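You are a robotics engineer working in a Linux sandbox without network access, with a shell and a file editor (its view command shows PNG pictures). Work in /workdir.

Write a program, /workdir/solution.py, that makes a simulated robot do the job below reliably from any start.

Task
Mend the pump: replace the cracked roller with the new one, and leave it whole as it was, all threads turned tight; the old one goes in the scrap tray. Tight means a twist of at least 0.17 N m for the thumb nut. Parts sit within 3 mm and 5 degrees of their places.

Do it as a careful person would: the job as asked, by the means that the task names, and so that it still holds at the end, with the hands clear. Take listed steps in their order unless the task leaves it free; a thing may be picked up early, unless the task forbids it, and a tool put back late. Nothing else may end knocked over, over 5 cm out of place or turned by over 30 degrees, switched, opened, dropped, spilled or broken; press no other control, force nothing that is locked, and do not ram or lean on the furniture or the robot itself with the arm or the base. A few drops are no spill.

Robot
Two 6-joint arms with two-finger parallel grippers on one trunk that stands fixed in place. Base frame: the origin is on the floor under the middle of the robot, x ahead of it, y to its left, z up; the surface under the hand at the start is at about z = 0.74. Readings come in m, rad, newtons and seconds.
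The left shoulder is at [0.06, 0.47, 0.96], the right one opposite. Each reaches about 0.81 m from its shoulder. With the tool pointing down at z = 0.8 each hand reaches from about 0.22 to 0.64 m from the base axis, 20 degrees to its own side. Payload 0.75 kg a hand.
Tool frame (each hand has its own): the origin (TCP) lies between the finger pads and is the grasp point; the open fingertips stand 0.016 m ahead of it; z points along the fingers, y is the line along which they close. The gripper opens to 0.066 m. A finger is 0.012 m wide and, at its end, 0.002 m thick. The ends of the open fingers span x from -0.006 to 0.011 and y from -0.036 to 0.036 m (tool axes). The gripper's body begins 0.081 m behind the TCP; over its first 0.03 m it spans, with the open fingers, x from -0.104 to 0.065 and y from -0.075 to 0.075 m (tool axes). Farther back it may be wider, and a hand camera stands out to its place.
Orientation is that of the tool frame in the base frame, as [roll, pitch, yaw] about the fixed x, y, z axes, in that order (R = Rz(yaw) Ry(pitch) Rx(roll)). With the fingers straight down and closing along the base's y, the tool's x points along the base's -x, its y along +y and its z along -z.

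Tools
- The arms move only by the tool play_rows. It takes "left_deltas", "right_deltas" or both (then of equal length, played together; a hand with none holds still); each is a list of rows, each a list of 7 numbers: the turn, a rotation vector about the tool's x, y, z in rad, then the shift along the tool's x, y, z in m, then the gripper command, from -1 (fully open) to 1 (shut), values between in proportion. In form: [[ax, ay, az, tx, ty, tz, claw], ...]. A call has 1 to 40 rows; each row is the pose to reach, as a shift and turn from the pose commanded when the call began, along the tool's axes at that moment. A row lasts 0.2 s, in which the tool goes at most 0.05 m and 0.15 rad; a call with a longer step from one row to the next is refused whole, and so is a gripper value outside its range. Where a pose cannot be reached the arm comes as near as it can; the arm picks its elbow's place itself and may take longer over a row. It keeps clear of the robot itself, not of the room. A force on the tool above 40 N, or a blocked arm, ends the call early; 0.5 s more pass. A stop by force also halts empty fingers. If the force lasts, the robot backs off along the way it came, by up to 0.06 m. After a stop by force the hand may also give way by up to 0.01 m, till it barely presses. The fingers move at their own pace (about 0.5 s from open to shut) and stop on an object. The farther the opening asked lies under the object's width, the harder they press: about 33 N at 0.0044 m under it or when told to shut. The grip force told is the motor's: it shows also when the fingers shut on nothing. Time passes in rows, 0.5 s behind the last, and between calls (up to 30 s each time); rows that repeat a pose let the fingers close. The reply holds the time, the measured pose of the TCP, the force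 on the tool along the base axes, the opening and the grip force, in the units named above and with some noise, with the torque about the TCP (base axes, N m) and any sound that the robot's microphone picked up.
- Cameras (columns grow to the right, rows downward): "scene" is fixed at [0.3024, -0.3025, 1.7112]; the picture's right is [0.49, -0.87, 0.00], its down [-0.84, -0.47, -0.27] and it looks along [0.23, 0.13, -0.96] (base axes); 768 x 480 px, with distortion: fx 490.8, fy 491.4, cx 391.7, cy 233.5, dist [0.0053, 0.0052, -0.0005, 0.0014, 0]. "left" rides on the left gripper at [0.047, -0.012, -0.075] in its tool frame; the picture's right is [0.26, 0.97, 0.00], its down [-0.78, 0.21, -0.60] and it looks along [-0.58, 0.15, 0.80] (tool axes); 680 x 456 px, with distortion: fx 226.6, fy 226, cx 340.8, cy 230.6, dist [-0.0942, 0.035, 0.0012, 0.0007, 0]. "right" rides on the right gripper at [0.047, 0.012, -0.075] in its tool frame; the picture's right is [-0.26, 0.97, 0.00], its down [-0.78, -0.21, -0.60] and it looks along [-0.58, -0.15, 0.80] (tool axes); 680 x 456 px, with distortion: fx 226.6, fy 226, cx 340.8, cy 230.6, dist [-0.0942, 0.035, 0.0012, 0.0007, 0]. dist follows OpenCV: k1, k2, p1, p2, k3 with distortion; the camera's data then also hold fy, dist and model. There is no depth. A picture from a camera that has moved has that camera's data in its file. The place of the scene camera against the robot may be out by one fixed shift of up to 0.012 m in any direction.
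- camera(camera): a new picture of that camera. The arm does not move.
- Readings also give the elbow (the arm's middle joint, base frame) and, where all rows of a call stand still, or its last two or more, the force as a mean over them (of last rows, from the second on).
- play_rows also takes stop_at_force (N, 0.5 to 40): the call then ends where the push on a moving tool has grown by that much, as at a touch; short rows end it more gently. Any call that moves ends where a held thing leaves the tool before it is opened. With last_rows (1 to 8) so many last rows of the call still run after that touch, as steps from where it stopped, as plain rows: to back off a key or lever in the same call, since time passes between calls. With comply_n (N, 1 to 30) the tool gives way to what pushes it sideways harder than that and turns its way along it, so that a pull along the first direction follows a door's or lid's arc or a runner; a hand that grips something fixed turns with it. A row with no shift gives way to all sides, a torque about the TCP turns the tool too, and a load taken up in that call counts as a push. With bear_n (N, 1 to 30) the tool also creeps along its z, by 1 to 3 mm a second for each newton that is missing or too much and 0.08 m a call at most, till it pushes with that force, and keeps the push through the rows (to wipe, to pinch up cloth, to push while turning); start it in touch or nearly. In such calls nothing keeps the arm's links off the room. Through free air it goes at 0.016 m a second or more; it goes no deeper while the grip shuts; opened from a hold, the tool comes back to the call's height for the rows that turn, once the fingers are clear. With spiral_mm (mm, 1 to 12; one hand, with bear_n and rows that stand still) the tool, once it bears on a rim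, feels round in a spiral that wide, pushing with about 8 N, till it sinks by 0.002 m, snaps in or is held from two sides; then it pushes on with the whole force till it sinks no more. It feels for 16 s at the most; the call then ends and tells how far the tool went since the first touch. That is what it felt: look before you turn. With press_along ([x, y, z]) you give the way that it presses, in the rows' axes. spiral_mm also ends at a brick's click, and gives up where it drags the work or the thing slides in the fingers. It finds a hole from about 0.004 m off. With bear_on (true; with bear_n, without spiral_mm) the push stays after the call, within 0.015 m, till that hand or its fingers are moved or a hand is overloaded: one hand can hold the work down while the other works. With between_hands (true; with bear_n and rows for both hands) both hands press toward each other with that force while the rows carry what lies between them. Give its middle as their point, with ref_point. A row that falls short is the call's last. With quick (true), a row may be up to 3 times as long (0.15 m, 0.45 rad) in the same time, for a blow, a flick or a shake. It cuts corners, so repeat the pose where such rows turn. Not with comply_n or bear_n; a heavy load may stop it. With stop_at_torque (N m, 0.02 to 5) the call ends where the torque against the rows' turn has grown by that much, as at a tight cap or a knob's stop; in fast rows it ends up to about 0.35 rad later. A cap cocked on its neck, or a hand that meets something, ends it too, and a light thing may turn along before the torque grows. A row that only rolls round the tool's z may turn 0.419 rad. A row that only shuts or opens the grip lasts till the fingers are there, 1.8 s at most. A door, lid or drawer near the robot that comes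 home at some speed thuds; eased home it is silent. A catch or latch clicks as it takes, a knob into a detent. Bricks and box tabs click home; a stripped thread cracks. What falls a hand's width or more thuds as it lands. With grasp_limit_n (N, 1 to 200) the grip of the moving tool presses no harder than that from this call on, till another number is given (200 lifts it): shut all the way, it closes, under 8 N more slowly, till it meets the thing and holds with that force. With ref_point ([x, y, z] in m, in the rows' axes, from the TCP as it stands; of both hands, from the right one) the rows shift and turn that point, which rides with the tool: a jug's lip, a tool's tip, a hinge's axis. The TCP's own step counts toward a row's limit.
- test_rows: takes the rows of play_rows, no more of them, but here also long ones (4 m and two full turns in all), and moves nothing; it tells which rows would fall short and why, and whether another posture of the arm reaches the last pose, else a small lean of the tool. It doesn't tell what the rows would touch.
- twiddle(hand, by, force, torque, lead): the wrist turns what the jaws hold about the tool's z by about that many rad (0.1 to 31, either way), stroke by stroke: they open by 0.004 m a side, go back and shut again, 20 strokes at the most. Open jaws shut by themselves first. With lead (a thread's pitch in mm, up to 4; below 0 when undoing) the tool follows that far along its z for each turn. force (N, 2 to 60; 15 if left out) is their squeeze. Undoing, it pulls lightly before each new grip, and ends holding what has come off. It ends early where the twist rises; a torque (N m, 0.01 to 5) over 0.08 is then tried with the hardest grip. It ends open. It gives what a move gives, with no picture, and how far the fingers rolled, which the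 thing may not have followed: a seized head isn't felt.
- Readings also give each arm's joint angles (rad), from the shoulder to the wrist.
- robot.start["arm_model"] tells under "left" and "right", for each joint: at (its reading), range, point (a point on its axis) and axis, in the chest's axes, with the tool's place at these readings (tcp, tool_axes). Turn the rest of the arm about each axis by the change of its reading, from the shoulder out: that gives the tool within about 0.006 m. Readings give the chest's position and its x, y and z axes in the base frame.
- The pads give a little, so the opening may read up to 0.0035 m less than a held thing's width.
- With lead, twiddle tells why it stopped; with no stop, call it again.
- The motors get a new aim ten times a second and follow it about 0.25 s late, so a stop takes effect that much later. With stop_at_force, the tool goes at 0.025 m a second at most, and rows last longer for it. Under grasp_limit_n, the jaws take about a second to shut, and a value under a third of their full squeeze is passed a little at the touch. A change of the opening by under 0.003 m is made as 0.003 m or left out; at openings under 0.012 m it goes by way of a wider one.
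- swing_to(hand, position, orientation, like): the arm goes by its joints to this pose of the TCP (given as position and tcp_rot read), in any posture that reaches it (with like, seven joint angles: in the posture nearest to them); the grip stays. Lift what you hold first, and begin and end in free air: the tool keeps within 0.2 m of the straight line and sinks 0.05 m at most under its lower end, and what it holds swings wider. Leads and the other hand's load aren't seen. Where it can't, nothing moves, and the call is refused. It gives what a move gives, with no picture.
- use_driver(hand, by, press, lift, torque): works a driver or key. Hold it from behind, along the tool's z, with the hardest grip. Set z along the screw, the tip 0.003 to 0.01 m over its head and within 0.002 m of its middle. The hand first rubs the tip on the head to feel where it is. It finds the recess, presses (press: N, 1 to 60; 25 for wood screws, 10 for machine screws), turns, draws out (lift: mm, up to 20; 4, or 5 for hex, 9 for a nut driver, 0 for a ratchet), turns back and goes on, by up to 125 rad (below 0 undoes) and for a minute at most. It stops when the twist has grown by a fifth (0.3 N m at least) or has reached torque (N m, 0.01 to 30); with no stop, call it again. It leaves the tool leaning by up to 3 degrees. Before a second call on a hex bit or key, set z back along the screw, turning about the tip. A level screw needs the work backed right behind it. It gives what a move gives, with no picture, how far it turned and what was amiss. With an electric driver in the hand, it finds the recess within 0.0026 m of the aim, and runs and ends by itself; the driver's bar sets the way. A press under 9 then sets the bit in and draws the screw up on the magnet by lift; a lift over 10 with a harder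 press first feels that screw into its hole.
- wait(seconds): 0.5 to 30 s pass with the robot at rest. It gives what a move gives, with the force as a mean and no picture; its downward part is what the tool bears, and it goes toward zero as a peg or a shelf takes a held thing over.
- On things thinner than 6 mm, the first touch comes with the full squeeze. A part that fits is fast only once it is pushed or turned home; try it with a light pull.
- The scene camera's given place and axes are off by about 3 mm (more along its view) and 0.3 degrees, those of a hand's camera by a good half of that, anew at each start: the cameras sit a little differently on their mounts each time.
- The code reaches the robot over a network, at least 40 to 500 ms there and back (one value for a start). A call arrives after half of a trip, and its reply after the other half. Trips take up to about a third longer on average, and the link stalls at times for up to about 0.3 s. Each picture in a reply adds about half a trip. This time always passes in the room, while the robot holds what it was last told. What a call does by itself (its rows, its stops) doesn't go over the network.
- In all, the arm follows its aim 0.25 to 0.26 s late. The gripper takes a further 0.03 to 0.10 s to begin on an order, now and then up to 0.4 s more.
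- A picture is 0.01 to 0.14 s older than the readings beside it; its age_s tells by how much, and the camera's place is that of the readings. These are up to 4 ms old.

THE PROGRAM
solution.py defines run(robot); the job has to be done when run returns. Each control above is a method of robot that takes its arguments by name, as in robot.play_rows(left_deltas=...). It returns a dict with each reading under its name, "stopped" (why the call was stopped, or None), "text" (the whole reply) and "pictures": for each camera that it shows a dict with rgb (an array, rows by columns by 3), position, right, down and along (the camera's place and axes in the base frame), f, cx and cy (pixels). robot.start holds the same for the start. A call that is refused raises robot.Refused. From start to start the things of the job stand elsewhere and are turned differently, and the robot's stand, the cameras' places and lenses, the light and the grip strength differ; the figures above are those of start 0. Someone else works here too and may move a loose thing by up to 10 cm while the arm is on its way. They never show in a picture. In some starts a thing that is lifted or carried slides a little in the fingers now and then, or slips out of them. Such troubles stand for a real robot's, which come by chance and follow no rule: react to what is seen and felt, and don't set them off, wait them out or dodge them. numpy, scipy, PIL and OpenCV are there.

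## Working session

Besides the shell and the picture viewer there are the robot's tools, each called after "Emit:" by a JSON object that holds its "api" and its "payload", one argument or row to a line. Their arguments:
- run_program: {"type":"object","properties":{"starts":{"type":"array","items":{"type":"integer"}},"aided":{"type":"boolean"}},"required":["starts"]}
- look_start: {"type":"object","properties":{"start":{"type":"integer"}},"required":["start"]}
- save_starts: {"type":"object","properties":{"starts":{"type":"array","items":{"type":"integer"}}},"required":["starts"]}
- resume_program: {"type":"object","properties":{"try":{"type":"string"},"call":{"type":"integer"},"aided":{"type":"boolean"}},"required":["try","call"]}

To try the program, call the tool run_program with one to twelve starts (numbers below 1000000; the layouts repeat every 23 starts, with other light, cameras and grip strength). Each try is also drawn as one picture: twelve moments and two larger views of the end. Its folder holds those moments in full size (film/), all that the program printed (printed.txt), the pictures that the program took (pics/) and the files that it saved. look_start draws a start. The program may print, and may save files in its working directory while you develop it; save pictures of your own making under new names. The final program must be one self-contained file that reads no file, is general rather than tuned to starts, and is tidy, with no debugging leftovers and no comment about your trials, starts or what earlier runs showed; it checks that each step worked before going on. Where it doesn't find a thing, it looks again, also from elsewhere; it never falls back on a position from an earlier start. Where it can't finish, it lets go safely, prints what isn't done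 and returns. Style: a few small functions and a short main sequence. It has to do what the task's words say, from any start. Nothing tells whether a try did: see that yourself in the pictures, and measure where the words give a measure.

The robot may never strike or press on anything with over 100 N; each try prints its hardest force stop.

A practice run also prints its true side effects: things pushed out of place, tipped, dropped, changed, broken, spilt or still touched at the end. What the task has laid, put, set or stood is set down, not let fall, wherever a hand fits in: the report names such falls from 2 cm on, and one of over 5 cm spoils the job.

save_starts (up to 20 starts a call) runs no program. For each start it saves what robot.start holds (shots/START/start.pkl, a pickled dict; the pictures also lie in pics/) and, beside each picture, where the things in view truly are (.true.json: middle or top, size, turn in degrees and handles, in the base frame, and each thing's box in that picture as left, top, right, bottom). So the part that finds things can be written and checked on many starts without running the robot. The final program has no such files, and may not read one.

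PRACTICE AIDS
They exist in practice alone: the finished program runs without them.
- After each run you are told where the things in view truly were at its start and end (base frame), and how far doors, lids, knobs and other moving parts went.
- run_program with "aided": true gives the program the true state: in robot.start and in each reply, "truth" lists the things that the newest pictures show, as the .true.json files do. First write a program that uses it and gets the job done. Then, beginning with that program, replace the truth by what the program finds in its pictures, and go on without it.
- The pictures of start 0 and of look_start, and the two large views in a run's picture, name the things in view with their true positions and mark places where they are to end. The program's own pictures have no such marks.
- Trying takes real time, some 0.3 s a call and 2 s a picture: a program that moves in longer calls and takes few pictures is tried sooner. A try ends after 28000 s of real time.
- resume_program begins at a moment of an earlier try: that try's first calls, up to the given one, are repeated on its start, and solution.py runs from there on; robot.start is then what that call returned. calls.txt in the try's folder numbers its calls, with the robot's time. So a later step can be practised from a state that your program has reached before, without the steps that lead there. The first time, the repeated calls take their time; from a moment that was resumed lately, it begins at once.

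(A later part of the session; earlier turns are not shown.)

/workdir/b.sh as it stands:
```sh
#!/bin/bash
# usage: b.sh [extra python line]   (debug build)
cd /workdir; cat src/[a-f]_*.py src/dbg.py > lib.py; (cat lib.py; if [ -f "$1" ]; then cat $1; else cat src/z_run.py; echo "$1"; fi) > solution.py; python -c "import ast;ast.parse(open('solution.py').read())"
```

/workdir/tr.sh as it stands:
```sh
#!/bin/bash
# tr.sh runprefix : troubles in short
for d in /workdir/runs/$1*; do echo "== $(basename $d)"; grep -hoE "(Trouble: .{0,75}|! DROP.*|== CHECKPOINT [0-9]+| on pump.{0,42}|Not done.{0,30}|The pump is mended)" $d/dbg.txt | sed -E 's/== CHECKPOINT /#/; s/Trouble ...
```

View /workdir/v/m.png

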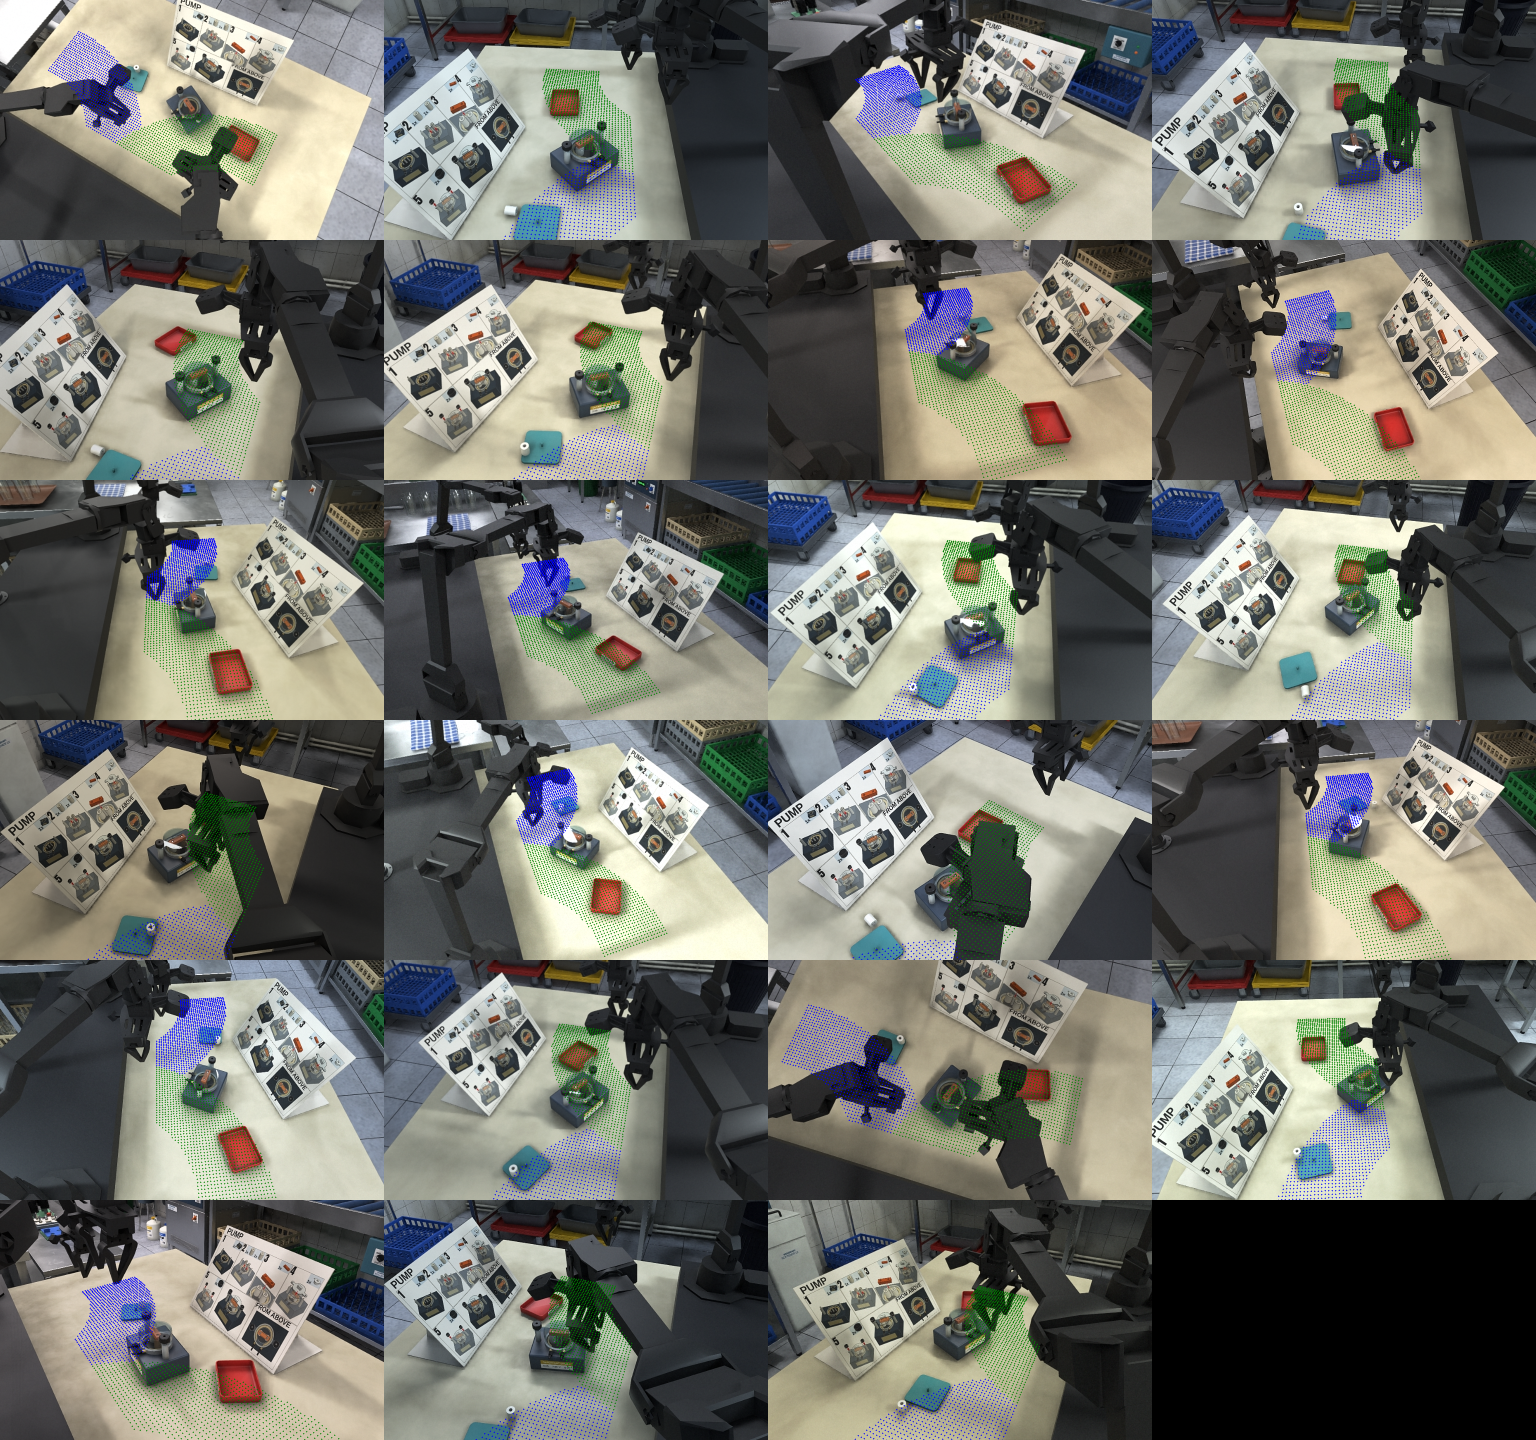

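```bash
cd /workdir && ./b.sh "" && tail -3 solution.py && df -h . | tail -1 && du -sh runs
```

```text
    print("Not done: " + "; ".join(step[0] for step in steps) + "." if steps else "The pump is mended.")
    dump(LOG, 'log.pkl'); dump(MOVES, 'moves.pkl')  # DBG

/dev/vda        252G  3.7G   78G   5% /
2.0G	runs
```

Emit:
{"api": "run_program", "payload": {
  "starts": [1162,1165,1172,1161,1152,1153,1150,1157,1170,1166,1155,1156]
}}

```text
start 1162: the program ran to its end; ended at 1148 s after 560 calls; force stops 0; side effects: none; picture: runs/042_start1162/film.png
truly, at the start (base frame, m): dosing pump housing middle [0.526, -0.103, 0.801], turned -117.0 degrees; pump roller middle [0.539, -0.09, 0.82], turned -117.0 degrees; new roller middle [0.474, 0.146, 0.762], turned -66.0 degrees; roller bridge middle [0.531, -0.105, 0.84], turned -117.0 degrees; pump cover middle [0.531, -0.105, 0.841], turned -117.0 degrees; thumb nut middle [0.558, -0.051, 0.86], turned -117.0 degrees; thumb nut middle [0.504, -0.16, 0.86], turned -117.0 degrees; cracked roller middle [0.523, -0.121, 0.82], turned -117.0 degrees; scrap tray top [0.509, -0.358, 0.744], turned -94.0 degrees; doser spares board middle [0.51, 0.17, 0.75], turned -72.0 degrees; scrap tray middle [0.509, -0.358, 0.752], turned -94.0 degrees
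truly, at the end (base frame, m): dosing pump housing middle [0.523, -0.101, 0.801], turned -114.0 degrees; pump roller middle [0.535, -0.088, 0.82], turned -115.0 degrees; new roller middle [0.521, -0.119, 0.82], turned -91.0 degrees; roller bridge middle [0.528, -0.104, 0.84], turned -115.0 degrees; pump cover middle [0.528, -0.104, 0.841], turned -114.0 degrees; thumb nut middle [0.554, -0.048, 0.86], turned -125.0 degrees; thumb nut middle [0.503, -0.159, 0.86], turned -140.0 degrees; cracked roller middle [0.513, -0.354, 0.758], turned -156.0 degrees; scrap tray middle [0.509, -0.358, 0.752], turned -94.0 degrees; doser spares board middle [0.51, 0.17, 0.75], turned -72.0 degrees
The pump is mended.

start 1165: the program ran to its end; ended at 1030 s after 451 calls; force stops 0; side effects: none; picture: runs/042_start1165/film.png
truly, at the start (base frame, m): dosing pump housing middle [0.434, -0.002, 0.801], turned -114.0 degrees; pump roller middle [0.447, 0.011, 0.82], turned -114.0 degrees; new roller middle [0.586, 0.196, 0.754], turned -149.0 degrees; roller bridge middle [0.44, -0.004, 0.84], turned -114.0 degrees; pump cover middle [0.44, -0.004, 0.841], turned -114.0 degrees; thumb nut middle [0.465, 0.051, 0.86], turned -114.0 degrees; thumb nut middle [0.414, -0.06, 0.86], turned -114.0 degrees; cracked roller middle [0.432, -0.02, 0.82], turned -114.0 degrees; scrap tray top [0.524, -0.311, 0.744], turned -72.0 degrees; doser spares board middle [0.495, 0.228, 0.75], turned -68.0 degrees; scrap tray middle [0.524, -0.311, 0.752], turned -72.0 degrees
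truly, at the end (base frame, m): dosing pump housing middle [0.432, 0.001, 0.801], turned -112.0 degrees; pump roller middle [0.444, 0.014, 0.82], turned -112.0 degrees; new roller middle [0.432, -0.017, 0.82], turned 173.0 degrees; roller bridge middle [0.438, -0.001, 0.84], turned -112.0 degrees; pump cover middle [0.438, -0.002, 0.841], turned -112.0 degrees; thumb nut middle [0.461, 0.055, 0.86], turned -152.0 degrees; thumb nut middle [0.415, -0.058, 0.86], turned -118.0 degrees; cracked roller middle [0.529, -0.311, 0.758], turned -152.0 degrees; scrap tray top [0.524, -0.311, 0.744], turned -72.0 degrees; scrap tray middle [0.524, -0.311, 0.752], turned -72.0 degrees; doser spares board middle [0.495, 0.228, 0.75], turned -68.0 degrees
The pump is mended.

start 1172: the program ran to its end; ended at 1037 s after 529 calls; force stops 1, the hardest at 40 N; side effects: none; picture: runs/042_start1172/film.png
truly, at the start (base frame, m): dosing pump housing middle [0.517, -0.102, 0.801], turned -110.0 degrees; pump roller middle [0.528, -0.088, 0.82], turned -110.0 degrees; new roller middle [0.542, 0.209, 0.754], turned 169.0 degrees; roller bridge middle [0.522, -0.104, 0.84], turned -110.0 degrees; pump cover middle [0.522, -0.104, 0.841], turned -110.0 degrees; thumb nut middle [0.543, -0.046, 0.86], turned -110.0 degrees; thumb nut middle [0.502, -0.161, 0.86], turned -110.0 degrees; cracked roller middle [0.516, -0.12, 0.82], turned -110.0 degrees; scrap tray top [0.582, -0.333, 0.744], turned -66.0 degrees; doser spares board middle [0.512, 0.132, 0.75], turned -87.0 degrees; scrap tray middle [0.582, -0.333, 0.752], turned -66.0 degrees
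truly, at the end (base frame, m): dosing pump housing middle [0.511, -0.1, 0.801], turned -107.0 degrees; pump roller middle [0.522, -0.086, 0.82], turned -107.0 degrees; new roller middle [0.513, -0.118, 0.82], turned 141.0 degrees; roller bridge middle [0.518, -0.102, 0.84], turned -107.0 degrees; pump cover middle [0.516, -0.102, 0.841], turned -106.0 degrees; thumb nut middle [0.534, -0.043, 0.86], turned -122.0 degrees; thumb nut middle [0.5, -0.16, 0.86], turned -122.0 degrees; cracked roller middle [0.586, -0.332, 0.758], turned -156.0 degrees; scrap tray top [0.582, -0.333, 0.744], turned -66.0 degrees; scrap tray middle [0.582, -0.333, 0.752], turned -66.0 degrees
The pump is mended.

start 1161: the program ran to its end; ended at 1107 s after 538 calls; force stops 0; side effects: none; picture: runs/042_start1161/film.png
truly, at the start (base frame, m): dosing pump housing middle [0.503, -0.094, 0.801], turned -123.0 degrees; pump roller middle [0.518, -0.083, 0.82], turned -123.0 degrees; new roller middle [0.589, 0.212, 0.751], turned -156.0 degrees; roller bridge middle [0.508, -0.098, 0.84], turned -123.0 degrees; pump cover middle [0.508, -0.098, 0.841], turned -123.0 degrees; thumb nut middle [0.541, -0.046, 0.86], turned -123.0 degrees; thumb nut middle [0.475, -0.149, 0.86], turned -123.0 degrees; cracked roller middle [0.499, -0.112, 0.82], turned -123.0 degrees; scrap tray top [0.546, -0.308, 0.744], turned -90.0 degrees; doser spares board middle [0.633, 0.147, 0.75], turned -60.0 degrees
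truly, at the end (base frame, m): dosing pump housing middle [0.503, -0.096, 0.801], turned -123.0 degrees; pump roller middle [0.517, -0.085, 0.82], turned -124.0 degrees; new roller middle [0.498, -0.113, 0.82], turned 160.0 degrees; roller bridge middle [0.508, -0.1, 0.84], turned -123.0 degrees; pump cover middle [0.507, -0.098, 0.841], turned -123.0 degrees; thumb nut middle [0.541, -0.048, 0.86], turned -119.0 degrees; thumb nut middle [0.474, -0.15, 0.86], turned -133.0 degrees; cracked roller middle [0.551, -0.304, 0.758], turned -152.0 degrees; scrap tray top [0.546, -0.308, 0.744], turned -90.0 degrees; scrap tray middle [0.546, -0.308, 0.752], turned -90.0 degrees
The pump is mended.

start 1152: the program ran to its end; ended at 1172 s after 574 calls; force stops 0; side effects: none; picture: runs/042_start1152/film.png
truly, at the start (base frame, m): dosing pump housing middle [0.507, -0.104, 0.801], turned -118.0 degrees; pump roller middle [0.521, -0.091, 0.82], turned -118.0 degrees; new roller middle [0.471, 0.215, 0.751], turned -119.0 degrees; roller bridge middle [0.513, -0.107, 0.84], turned -118.0 degrees; pump cover middle [0.513, -0.107, 0.841], turned -118.0 degrees; thumb nut middle [0.541, -0.053, 0.86], turned -118.0 degrees; thumb nut middle [0.484, -0.16, 0.86], turned -118.0 degrees; cracked roller middle [0.505, -0.122, 0.82], turned -118.0 degrees; scrap tray top [0.51, -0.39, 0.744], turned -107.0 degrees; scrap tray middle [0.51, -0.39, 0.752], turned -107.0 degrees; doser spares board middle [0.536, 0.158, 0.75], turned -95.0 degrees
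truly, at the end (base frame, m): dosing pump housing middle [0.503, -0.102, 0.801], turned -116.0 degrees; pump roller middle [0.516, -0.089, 0.82], turned -117.0 degrees; new roller middle [0.501, -0.12, 0.82], turned -121.0 degrees; roller bridge middle [0.508, -0.105, 0.84], turned -117.0 degrees; pump cover middle [0.508, -0.104, 0.841], turned -117.0 degrees; thumb nut middle [0.535, -0.05, 0.86], turned -149.0 degrees; thumb nut middle [0.481, -0.159, 0.86], turned -123.0 degrees; cracked roller middle [0.514, -0.387, 0.758], turned -158.0 degrees; scrap tray top [0.51, -0.39, 0.744], turned -107.0 degrees; scrap tray middle [0.51, -0.39, 0.752], turned -107.0 degrees; doser spares board middle [0.536, 0.158, 0.75], turned -95.0 degrees
The pump is mended.

start 1153: the program ran to its end; ended at 1154 s after 591 calls; force stops 2, the hardest at 40 N; side effects: none; picture: runs/042_start1153/film.png
truly, at the start (base frame, m): dosing pump housing middle [0.482, 0.067, 0.801], turned -73.0 degrees; pump roller middle [0.482, 0.085, 0.82], turned -73.0 degrees; new roller middle [0.614, 0.25, 0.754], turned -167.0 degrees; roller bridge middle [0.487, 0.069, 0.84], turned -73.0 degrees; pump cover middle [0.487, 0.069, 0.841], turned -73.0 degrees; thumb nut middle [0.469, 0.127, 0.86], turned -73.0 degrees; thumb nut middle [0.506, 0.011, 0.86], turned -73.0 degrees; cracked roller middle [0.493, 0.053, 0.82], turned -73.0 degrees; scrap tray top [0.55, -0.223, 0.744], turned -80.0 degrees; scrap tray middle [0.55, -0.223, 0.752], turned -80.0 degrees
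truly, at the end (base frame, m): dosing pump housing middle [0.475, 0.067, 0.801], turned -78.0 degrees; pump roller middle [0.477, 0.086, 0.82], turned -73.0 degrees; new roller middle [0.484, 0.052, 0.82], turned 147.0 degrees; roller bridge middle [0.481, 0.069, 0.84], turned -77.0 degrees; pump cover middle [0.48, 0.069, 0.841], turned -78.0 degrees; thumb nut middle [0.468, 0.128, 0.86], turned -82.0 degrees; thumb nut middle [0.494, 0.009, 0.86], turned -75.0 degrees; cracked roller middle [0.555, -0.222, 0.758], turned -102.0 degrees; scrap tray top [0.55, -0.223, 0.744], turned -80.0 degrees; doser spares board middle [0.587, 0.339, 0.75], turned -97.0 degrees; scrap tray middle [0.55, -0.223, 0.752], turned -80.0 degrees
The pump is mended.

start 1150: the program ran to its end; ended at 1066 s after 523 calls; force stops 0; side effects: none; picture: runs/042_start1150/film.png
truly, at the start (base frame, m): dosing pump housing middle [0.529, -0.137, 0.801], turned -117.0 degrees; pump roller middle [0.542, -0.125, 0.82], turned -117.0 degrees; new roller middle [0.587, 0.146, 0.762], turned 110.0 degrees; roller bridge middle [0.534, -0.14, 0.84], turned -117.0 degrees; pump cover middle [0.534, -0.14, 0.841], turned -117.0 degrees; thumb nut middle [0.562, -0.086, 0.86], turned -117.0 degrees; thumb nut middle [0.506, -0.195, 0.86], turned -117.0 degrees; cracked roller middle [0.526, -0.156, 0.82], turned -117.0 degrees; scrap tray top [0.516, -0.374, 0.744], turned -91.0 degrees; doser spares board middle [0.546, 0.141, 0.75], turned -78.0 degrees; scrap tray middle [0.516, -0.374, 0.752], turned -91.0 degrees; doser leaflet middle [0.778, -0.152, 0.873], turned -86.0 degrees
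truly, at the end (base frame, m): dosing pump housing middle [0.525, -0.135, 0.801], turned -113.0 degrees; pump roller middle [0.537, -0.122, 0.82], turned -114.0 degrees; new roller middle [0.523, -0.153, 0.82], turned 78.0 degrees; roller bridge middle [0.531, -0.137, 0.84], turned -114.0 degrees; pump cover middle [0.531, -0.137, 0.841], turned -113.0 degrees; thumb nut middle [0.554, -0.081, 0.86], turned -108.0 degrees; thumb nut middle [0.506, -0.193, 0.86], turned -178.0 degrees; cracked roller middle [0.52, -0.374, 0.758], turned -160.0 degrees; scrap tray top [0.516, -0.374, 0.744], turned -91.0 degrees; scrap tray middle [0.516, -0.374, 0.752], turned -91.0 degrees
The pump is mended.

start 1157: the program ran to its end; ended at 1074 s after 542 calls; force stops 0; side effects: none; picture: runs/042_start1157/film.png
truly, at the start (base frame, m): dosing pump housing middle [0.471, 0.067, 0.801], turned -29.0 degrees; pump roller middle [0.459, 0.08, 0.82], turned -29.0 degrees; new roller middle [0.56, 0.306, 0.751], turned -108.0 degrees; roller bridge middle [0.474, 0.072, 0.84], turned -29.0 degrees; pump cover middle [0.474, 0.072, 0.841], turned -29.0 degrees; thumb nut middle [0.421, 0.101, 0.86], turned -29.0 degrees; thumb nut middle [0.528, 0.043, 0.86], turned -29.0 degrees; cracked roller middle [0.489, 0.064, 0.82], turned -29.0 degrees; scrap tray top [0.623, -0.267, 0.744], turned -97.0 degrees; scrap tray middle [0.623, -0.267, 0.752], turned -97.0 degrees
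truly, at the end (base frame, m): dosing pump housing middle [0.474, 0.067, 0.801], turned -33.0 degrees; pump roller middle [0.462, 0.081, 0.82], turned -33.0 degrees; new roller middle [0.491, 0.063, 0.82], turned -153.0 degrees; roller bridge middle [0.476, 0.072, 0.84], turned -32.0 degrees; pump cover middle [0.477, 0.073, 0.841], turned -33.0 degrees; thumb nut middle [0.425, 0.105, 0.86], turned -72.0 degrees; thumb nut middle [0.528, 0.039, 0.86], turned -44.0 degrees; cracked roller middle [0.626, -0.267, 0.758], turned -99.0 degrees; scrap tray top [0.623, -0.267, 0.744], turned -97.0 degrees; doser spares board middle [0.621, 0.271, 0.75], turned -107.0 degrees; scrap tray middle [0.623, -0.267, 0.752], turned -97.0 degrees
The pump is mended.

start 1170: the program ran to its end; ended at 1044 s after 484 calls; force stops 0; side effects: none; picture: runs/042_start1170/film.png
truly, at the start (base frame, m): dosing pump housing middle [0.441, -0.035, 0.801], turned -97.0 degrees; pump roller middle [0.449, -0.019, 0.82], turned -97.0 degrees; new roller middle [0.545, 0.249, 0.762], turned 59.0 degrees; roller bridge middle [0.447, -0.036, 0.84], turned -97.0 degrees; pump cover middle [0.447, -0.036, 0.841], turned -97.0 degrees; thumb nut middle [0.454, 0.024, 0.86], turned -97.0 degrees; thumb nut middle [0.44, -0.097, 0.86], turned -97.0 degrees; cracked roller middle [0.445, -0.053, 0.82], turned -97.0 degrees; scrap tray top [0.57, -0.223, 0.744], turned -123.0 degrees; doser spares board middle [0.516, 0.237, 0.75], turned -117.0 degrees; scrap tray middle [0.57, -0.223, 0.752], turned -123.0 degrees
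truly, at the end (base frame, m): dosing pump housing middle [0.439, -0.032, 0.801], turned -94.0 degrees; pump roller middle [0.446, -0.015, 0.82], turned -94.0 degrees; new roller middle [0.444, -0.049, 0.82], turned 35.0 degrees; roller bridge middle [0.446, -0.032, 0.84], turned -94.0 degrees; pump cover middle [0.445, -0.033, 0.841], turned -94.0 degrees; thumb nut middle [0.449, 0.028, 0.86], turned -118.0 degrees; thumb nut middle [0.441, -0.093, 0.86], turned -106.0 degrees; cracked roller middle [0.575, -0.221, 0.758], turned -145.0 degrees; scrap tray top [0.57, -0.223, 0.744], turned -123.0 degrees; doser spares board middle [0.516, 0.237, 0.75], turned -117.0 degrees; scrap tray middle [0.57, -0.223, 0.752], turned -123.0 degrees
The pump is mended.

start 1166: the program ran to its end; ended at 1058 s after 507 calls; force stops 0; side effects: none; picture: runs/042_start1166/film.png
truly, at the start (base frame, m): dosing pump housing middle [0.467, -0.088, 0.801], turned -117.0 degrees; pump roller middle [0.481, -0.076, 0.82], turned -117.0 degrees; new roller middle [0.557, 0.16, 0.762], turned -76.0 degrees; roller bridge middle [0.473, -0.091, 0.84], turned -117.0 degrees; pump cover middle [0.473, -0.091, 0.841], turned -117.0 degrees; thumb nut middle [0.501, -0.037, 0.86], turned -117.0 degrees; thumb nut middle [0.445, -0.145, 0.86], turned -117.0 degrees; cracked roller middle [0.465, -0.106, 0.82], turned -117.0 degrees; scrap tray top [0.554, -0.323, 0.744], turned -77.0 degrees; scrap tray middle [0.554, -0.323, 0.752], turned -77.0 degrees; doser spares board middle [0.533, 0.211, 0.75], turned -98.0 degrees
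truly, at the end (base frame, m): dosing pump housing middle [0.466, -0.088, 0.801], turned -117.0 degrees; pump roller middle [0.48, -0.076, 0.82], turned -117.0 degrees; new roller middle [0.464, -0.106, 0.82], turned -110.0 degrees; roller bridge middle [0.472, -0.092, 0.84], turned -117.0 degrees; pump cover middle [0.471, -0.09, 0.841], turned -117.0 degrees; thumb nut middle [0.5, -0.036, 0.86], turned -83.0 degrees; thumb nut middle [0.444, -0.145, 0.86], turned -138.0 degrees; cracked roller middle [0.555, -0.322, 0.758], turned -153.0 degrees; scrap tray top [0.554, -0.323, 0.744], turned -77.0 degrees; scrap tray middle [0.554, -0.323, 0.752], turned -77.0 degrees; doser spares board middle [0.533, 0.211, 0.75], turned -98.0 degrees
The pump is mended.

start 1155: the program ran to its end; ended at 1084 s after 528 calls; force stops 0; side effects: none; picture: runs/042_start1155/film.png
truly, at the start (base frame, m): dosing pump housing middle [0.456, -0.063, 0.801], turned -145.0 degrees; pump roller middle [0.474, -0.058, 0.82], turned -145.0 degrees; new roller middle [0.585, 0.179, 0.762], turned 48.0 degrees; roller bridge middle [0.46, -0.068, 0.84], turned -145.0 degrees; pump cover middle [0.46, -0.068, 0.841], turned -145.0 degrees; thumb nut middle [0.51, -0.033, 0.86], turned -145.0 degrees; thumb nut middle [0.41, -0.103, 0.86], turned -145.0 degrees; cracked roller middle [0.446, -0.078, 0.82], turned -145.0 degrees; scrap tray top [0.57, -0.376, 0.744], turned -107.0 degrees; doser spares board middle [0.552, 0.148, 0.75], turned -73.0 degrees
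truly, at the end (base frame, m): dosing pump housing middle [0.456, -0.062, 0.801], turned -144.0 degrees; pump roller middle [0.473, -0.057, 0.82], turned -144.0 degrees; new roller middle [0.446, -0.077, 0.82], turned -6.0 degrees; roller bridge middle [0.459, -0.067, 0.84], turned -144.0 degrees; pump cover middle [0.459, -0.067, 0.841], turned -144.0 degrees; thumb nut middle [0.509, -0.032, 0.86], turned -118.0 degrees; thumb nut middle [0.41, -0.103, 0.86], turned -167.0 degrees; cracked roller middle [0.574, -0.372, 0.758], turned -178.0 degrees; scrap tray top [0.57, -0.376, 0.744], turned -107.0 degrees; scrap tray middle [0.57, -0.376, 0.752], turned -107.0 degrees
The pump is mended.

start 1156: the program ran to its end; ended at 1151 s after 583 calls; force stops 0; side effects: none; picture: runs/042_start1156/film.png
truly, at the start (base frame, m): dosing pump housing middle [0.465, -0.069, 0.801], turned -140.0 degrees; pump roller middle [0.482, -0.062, 0.82], turned -140.0 degrees; new roller middle [0.537, 0.207, 0.751], turned 11.0 degrees; roller bridge middle [0.468, -0.073, 0.84], turned -140.0 degrees; pump cover middle [0.468, -0.073, 0.841], turned -140.0 degrees; thumb nut middle [0.515, -0.034, 0.86], turned -140.0 degrees; thumb nut middle [0.422, -0.113, 0.86], turned -140.0 degrees; cracked roller middle [0.455, -0.084, 0.82], turned -140.0 degrees; scrap tray top [0.62, -0.39, 0.744], turned -99.0 degrees; scrap tray middle [0.62, -0.39, 0.752], turned -99.0 degrees; doser spares board middle [0.587, 0.131, 0.75], turned -86.0 degrees
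truly, at the end (base frame, m): dosing pump housing middle [0.464, -0.068, 0.801], turned -139.0 degrees; pump roller middle [0.481, -0.062, 0.82], turned -139.0 degrees; new roller middle [0.455, -0.084, 0.82], turned -46.0 degrees; roller bridge middle [0.468, -0.073, 0.84], turned -139.0 degrees; pump cover middle [0.469, -0.073, 0.841], turned -139.0 degrees; thumb nut middle [0.514, -0.033, 0.86], turned -150.0 degrees; thumb nut middle [0.422, -0.113, 0.86], turned -153.0 degrees; cracked roller middle [0.627, -0.387, 0.758], turned -176.0 degrees; scrap tray top [0.621, -0.39, 0.744], turned -99.0 degrees; scrap tray middle [0.621, -0.39, 0.752], turned -99.0 degrees
The pump is mended.
```

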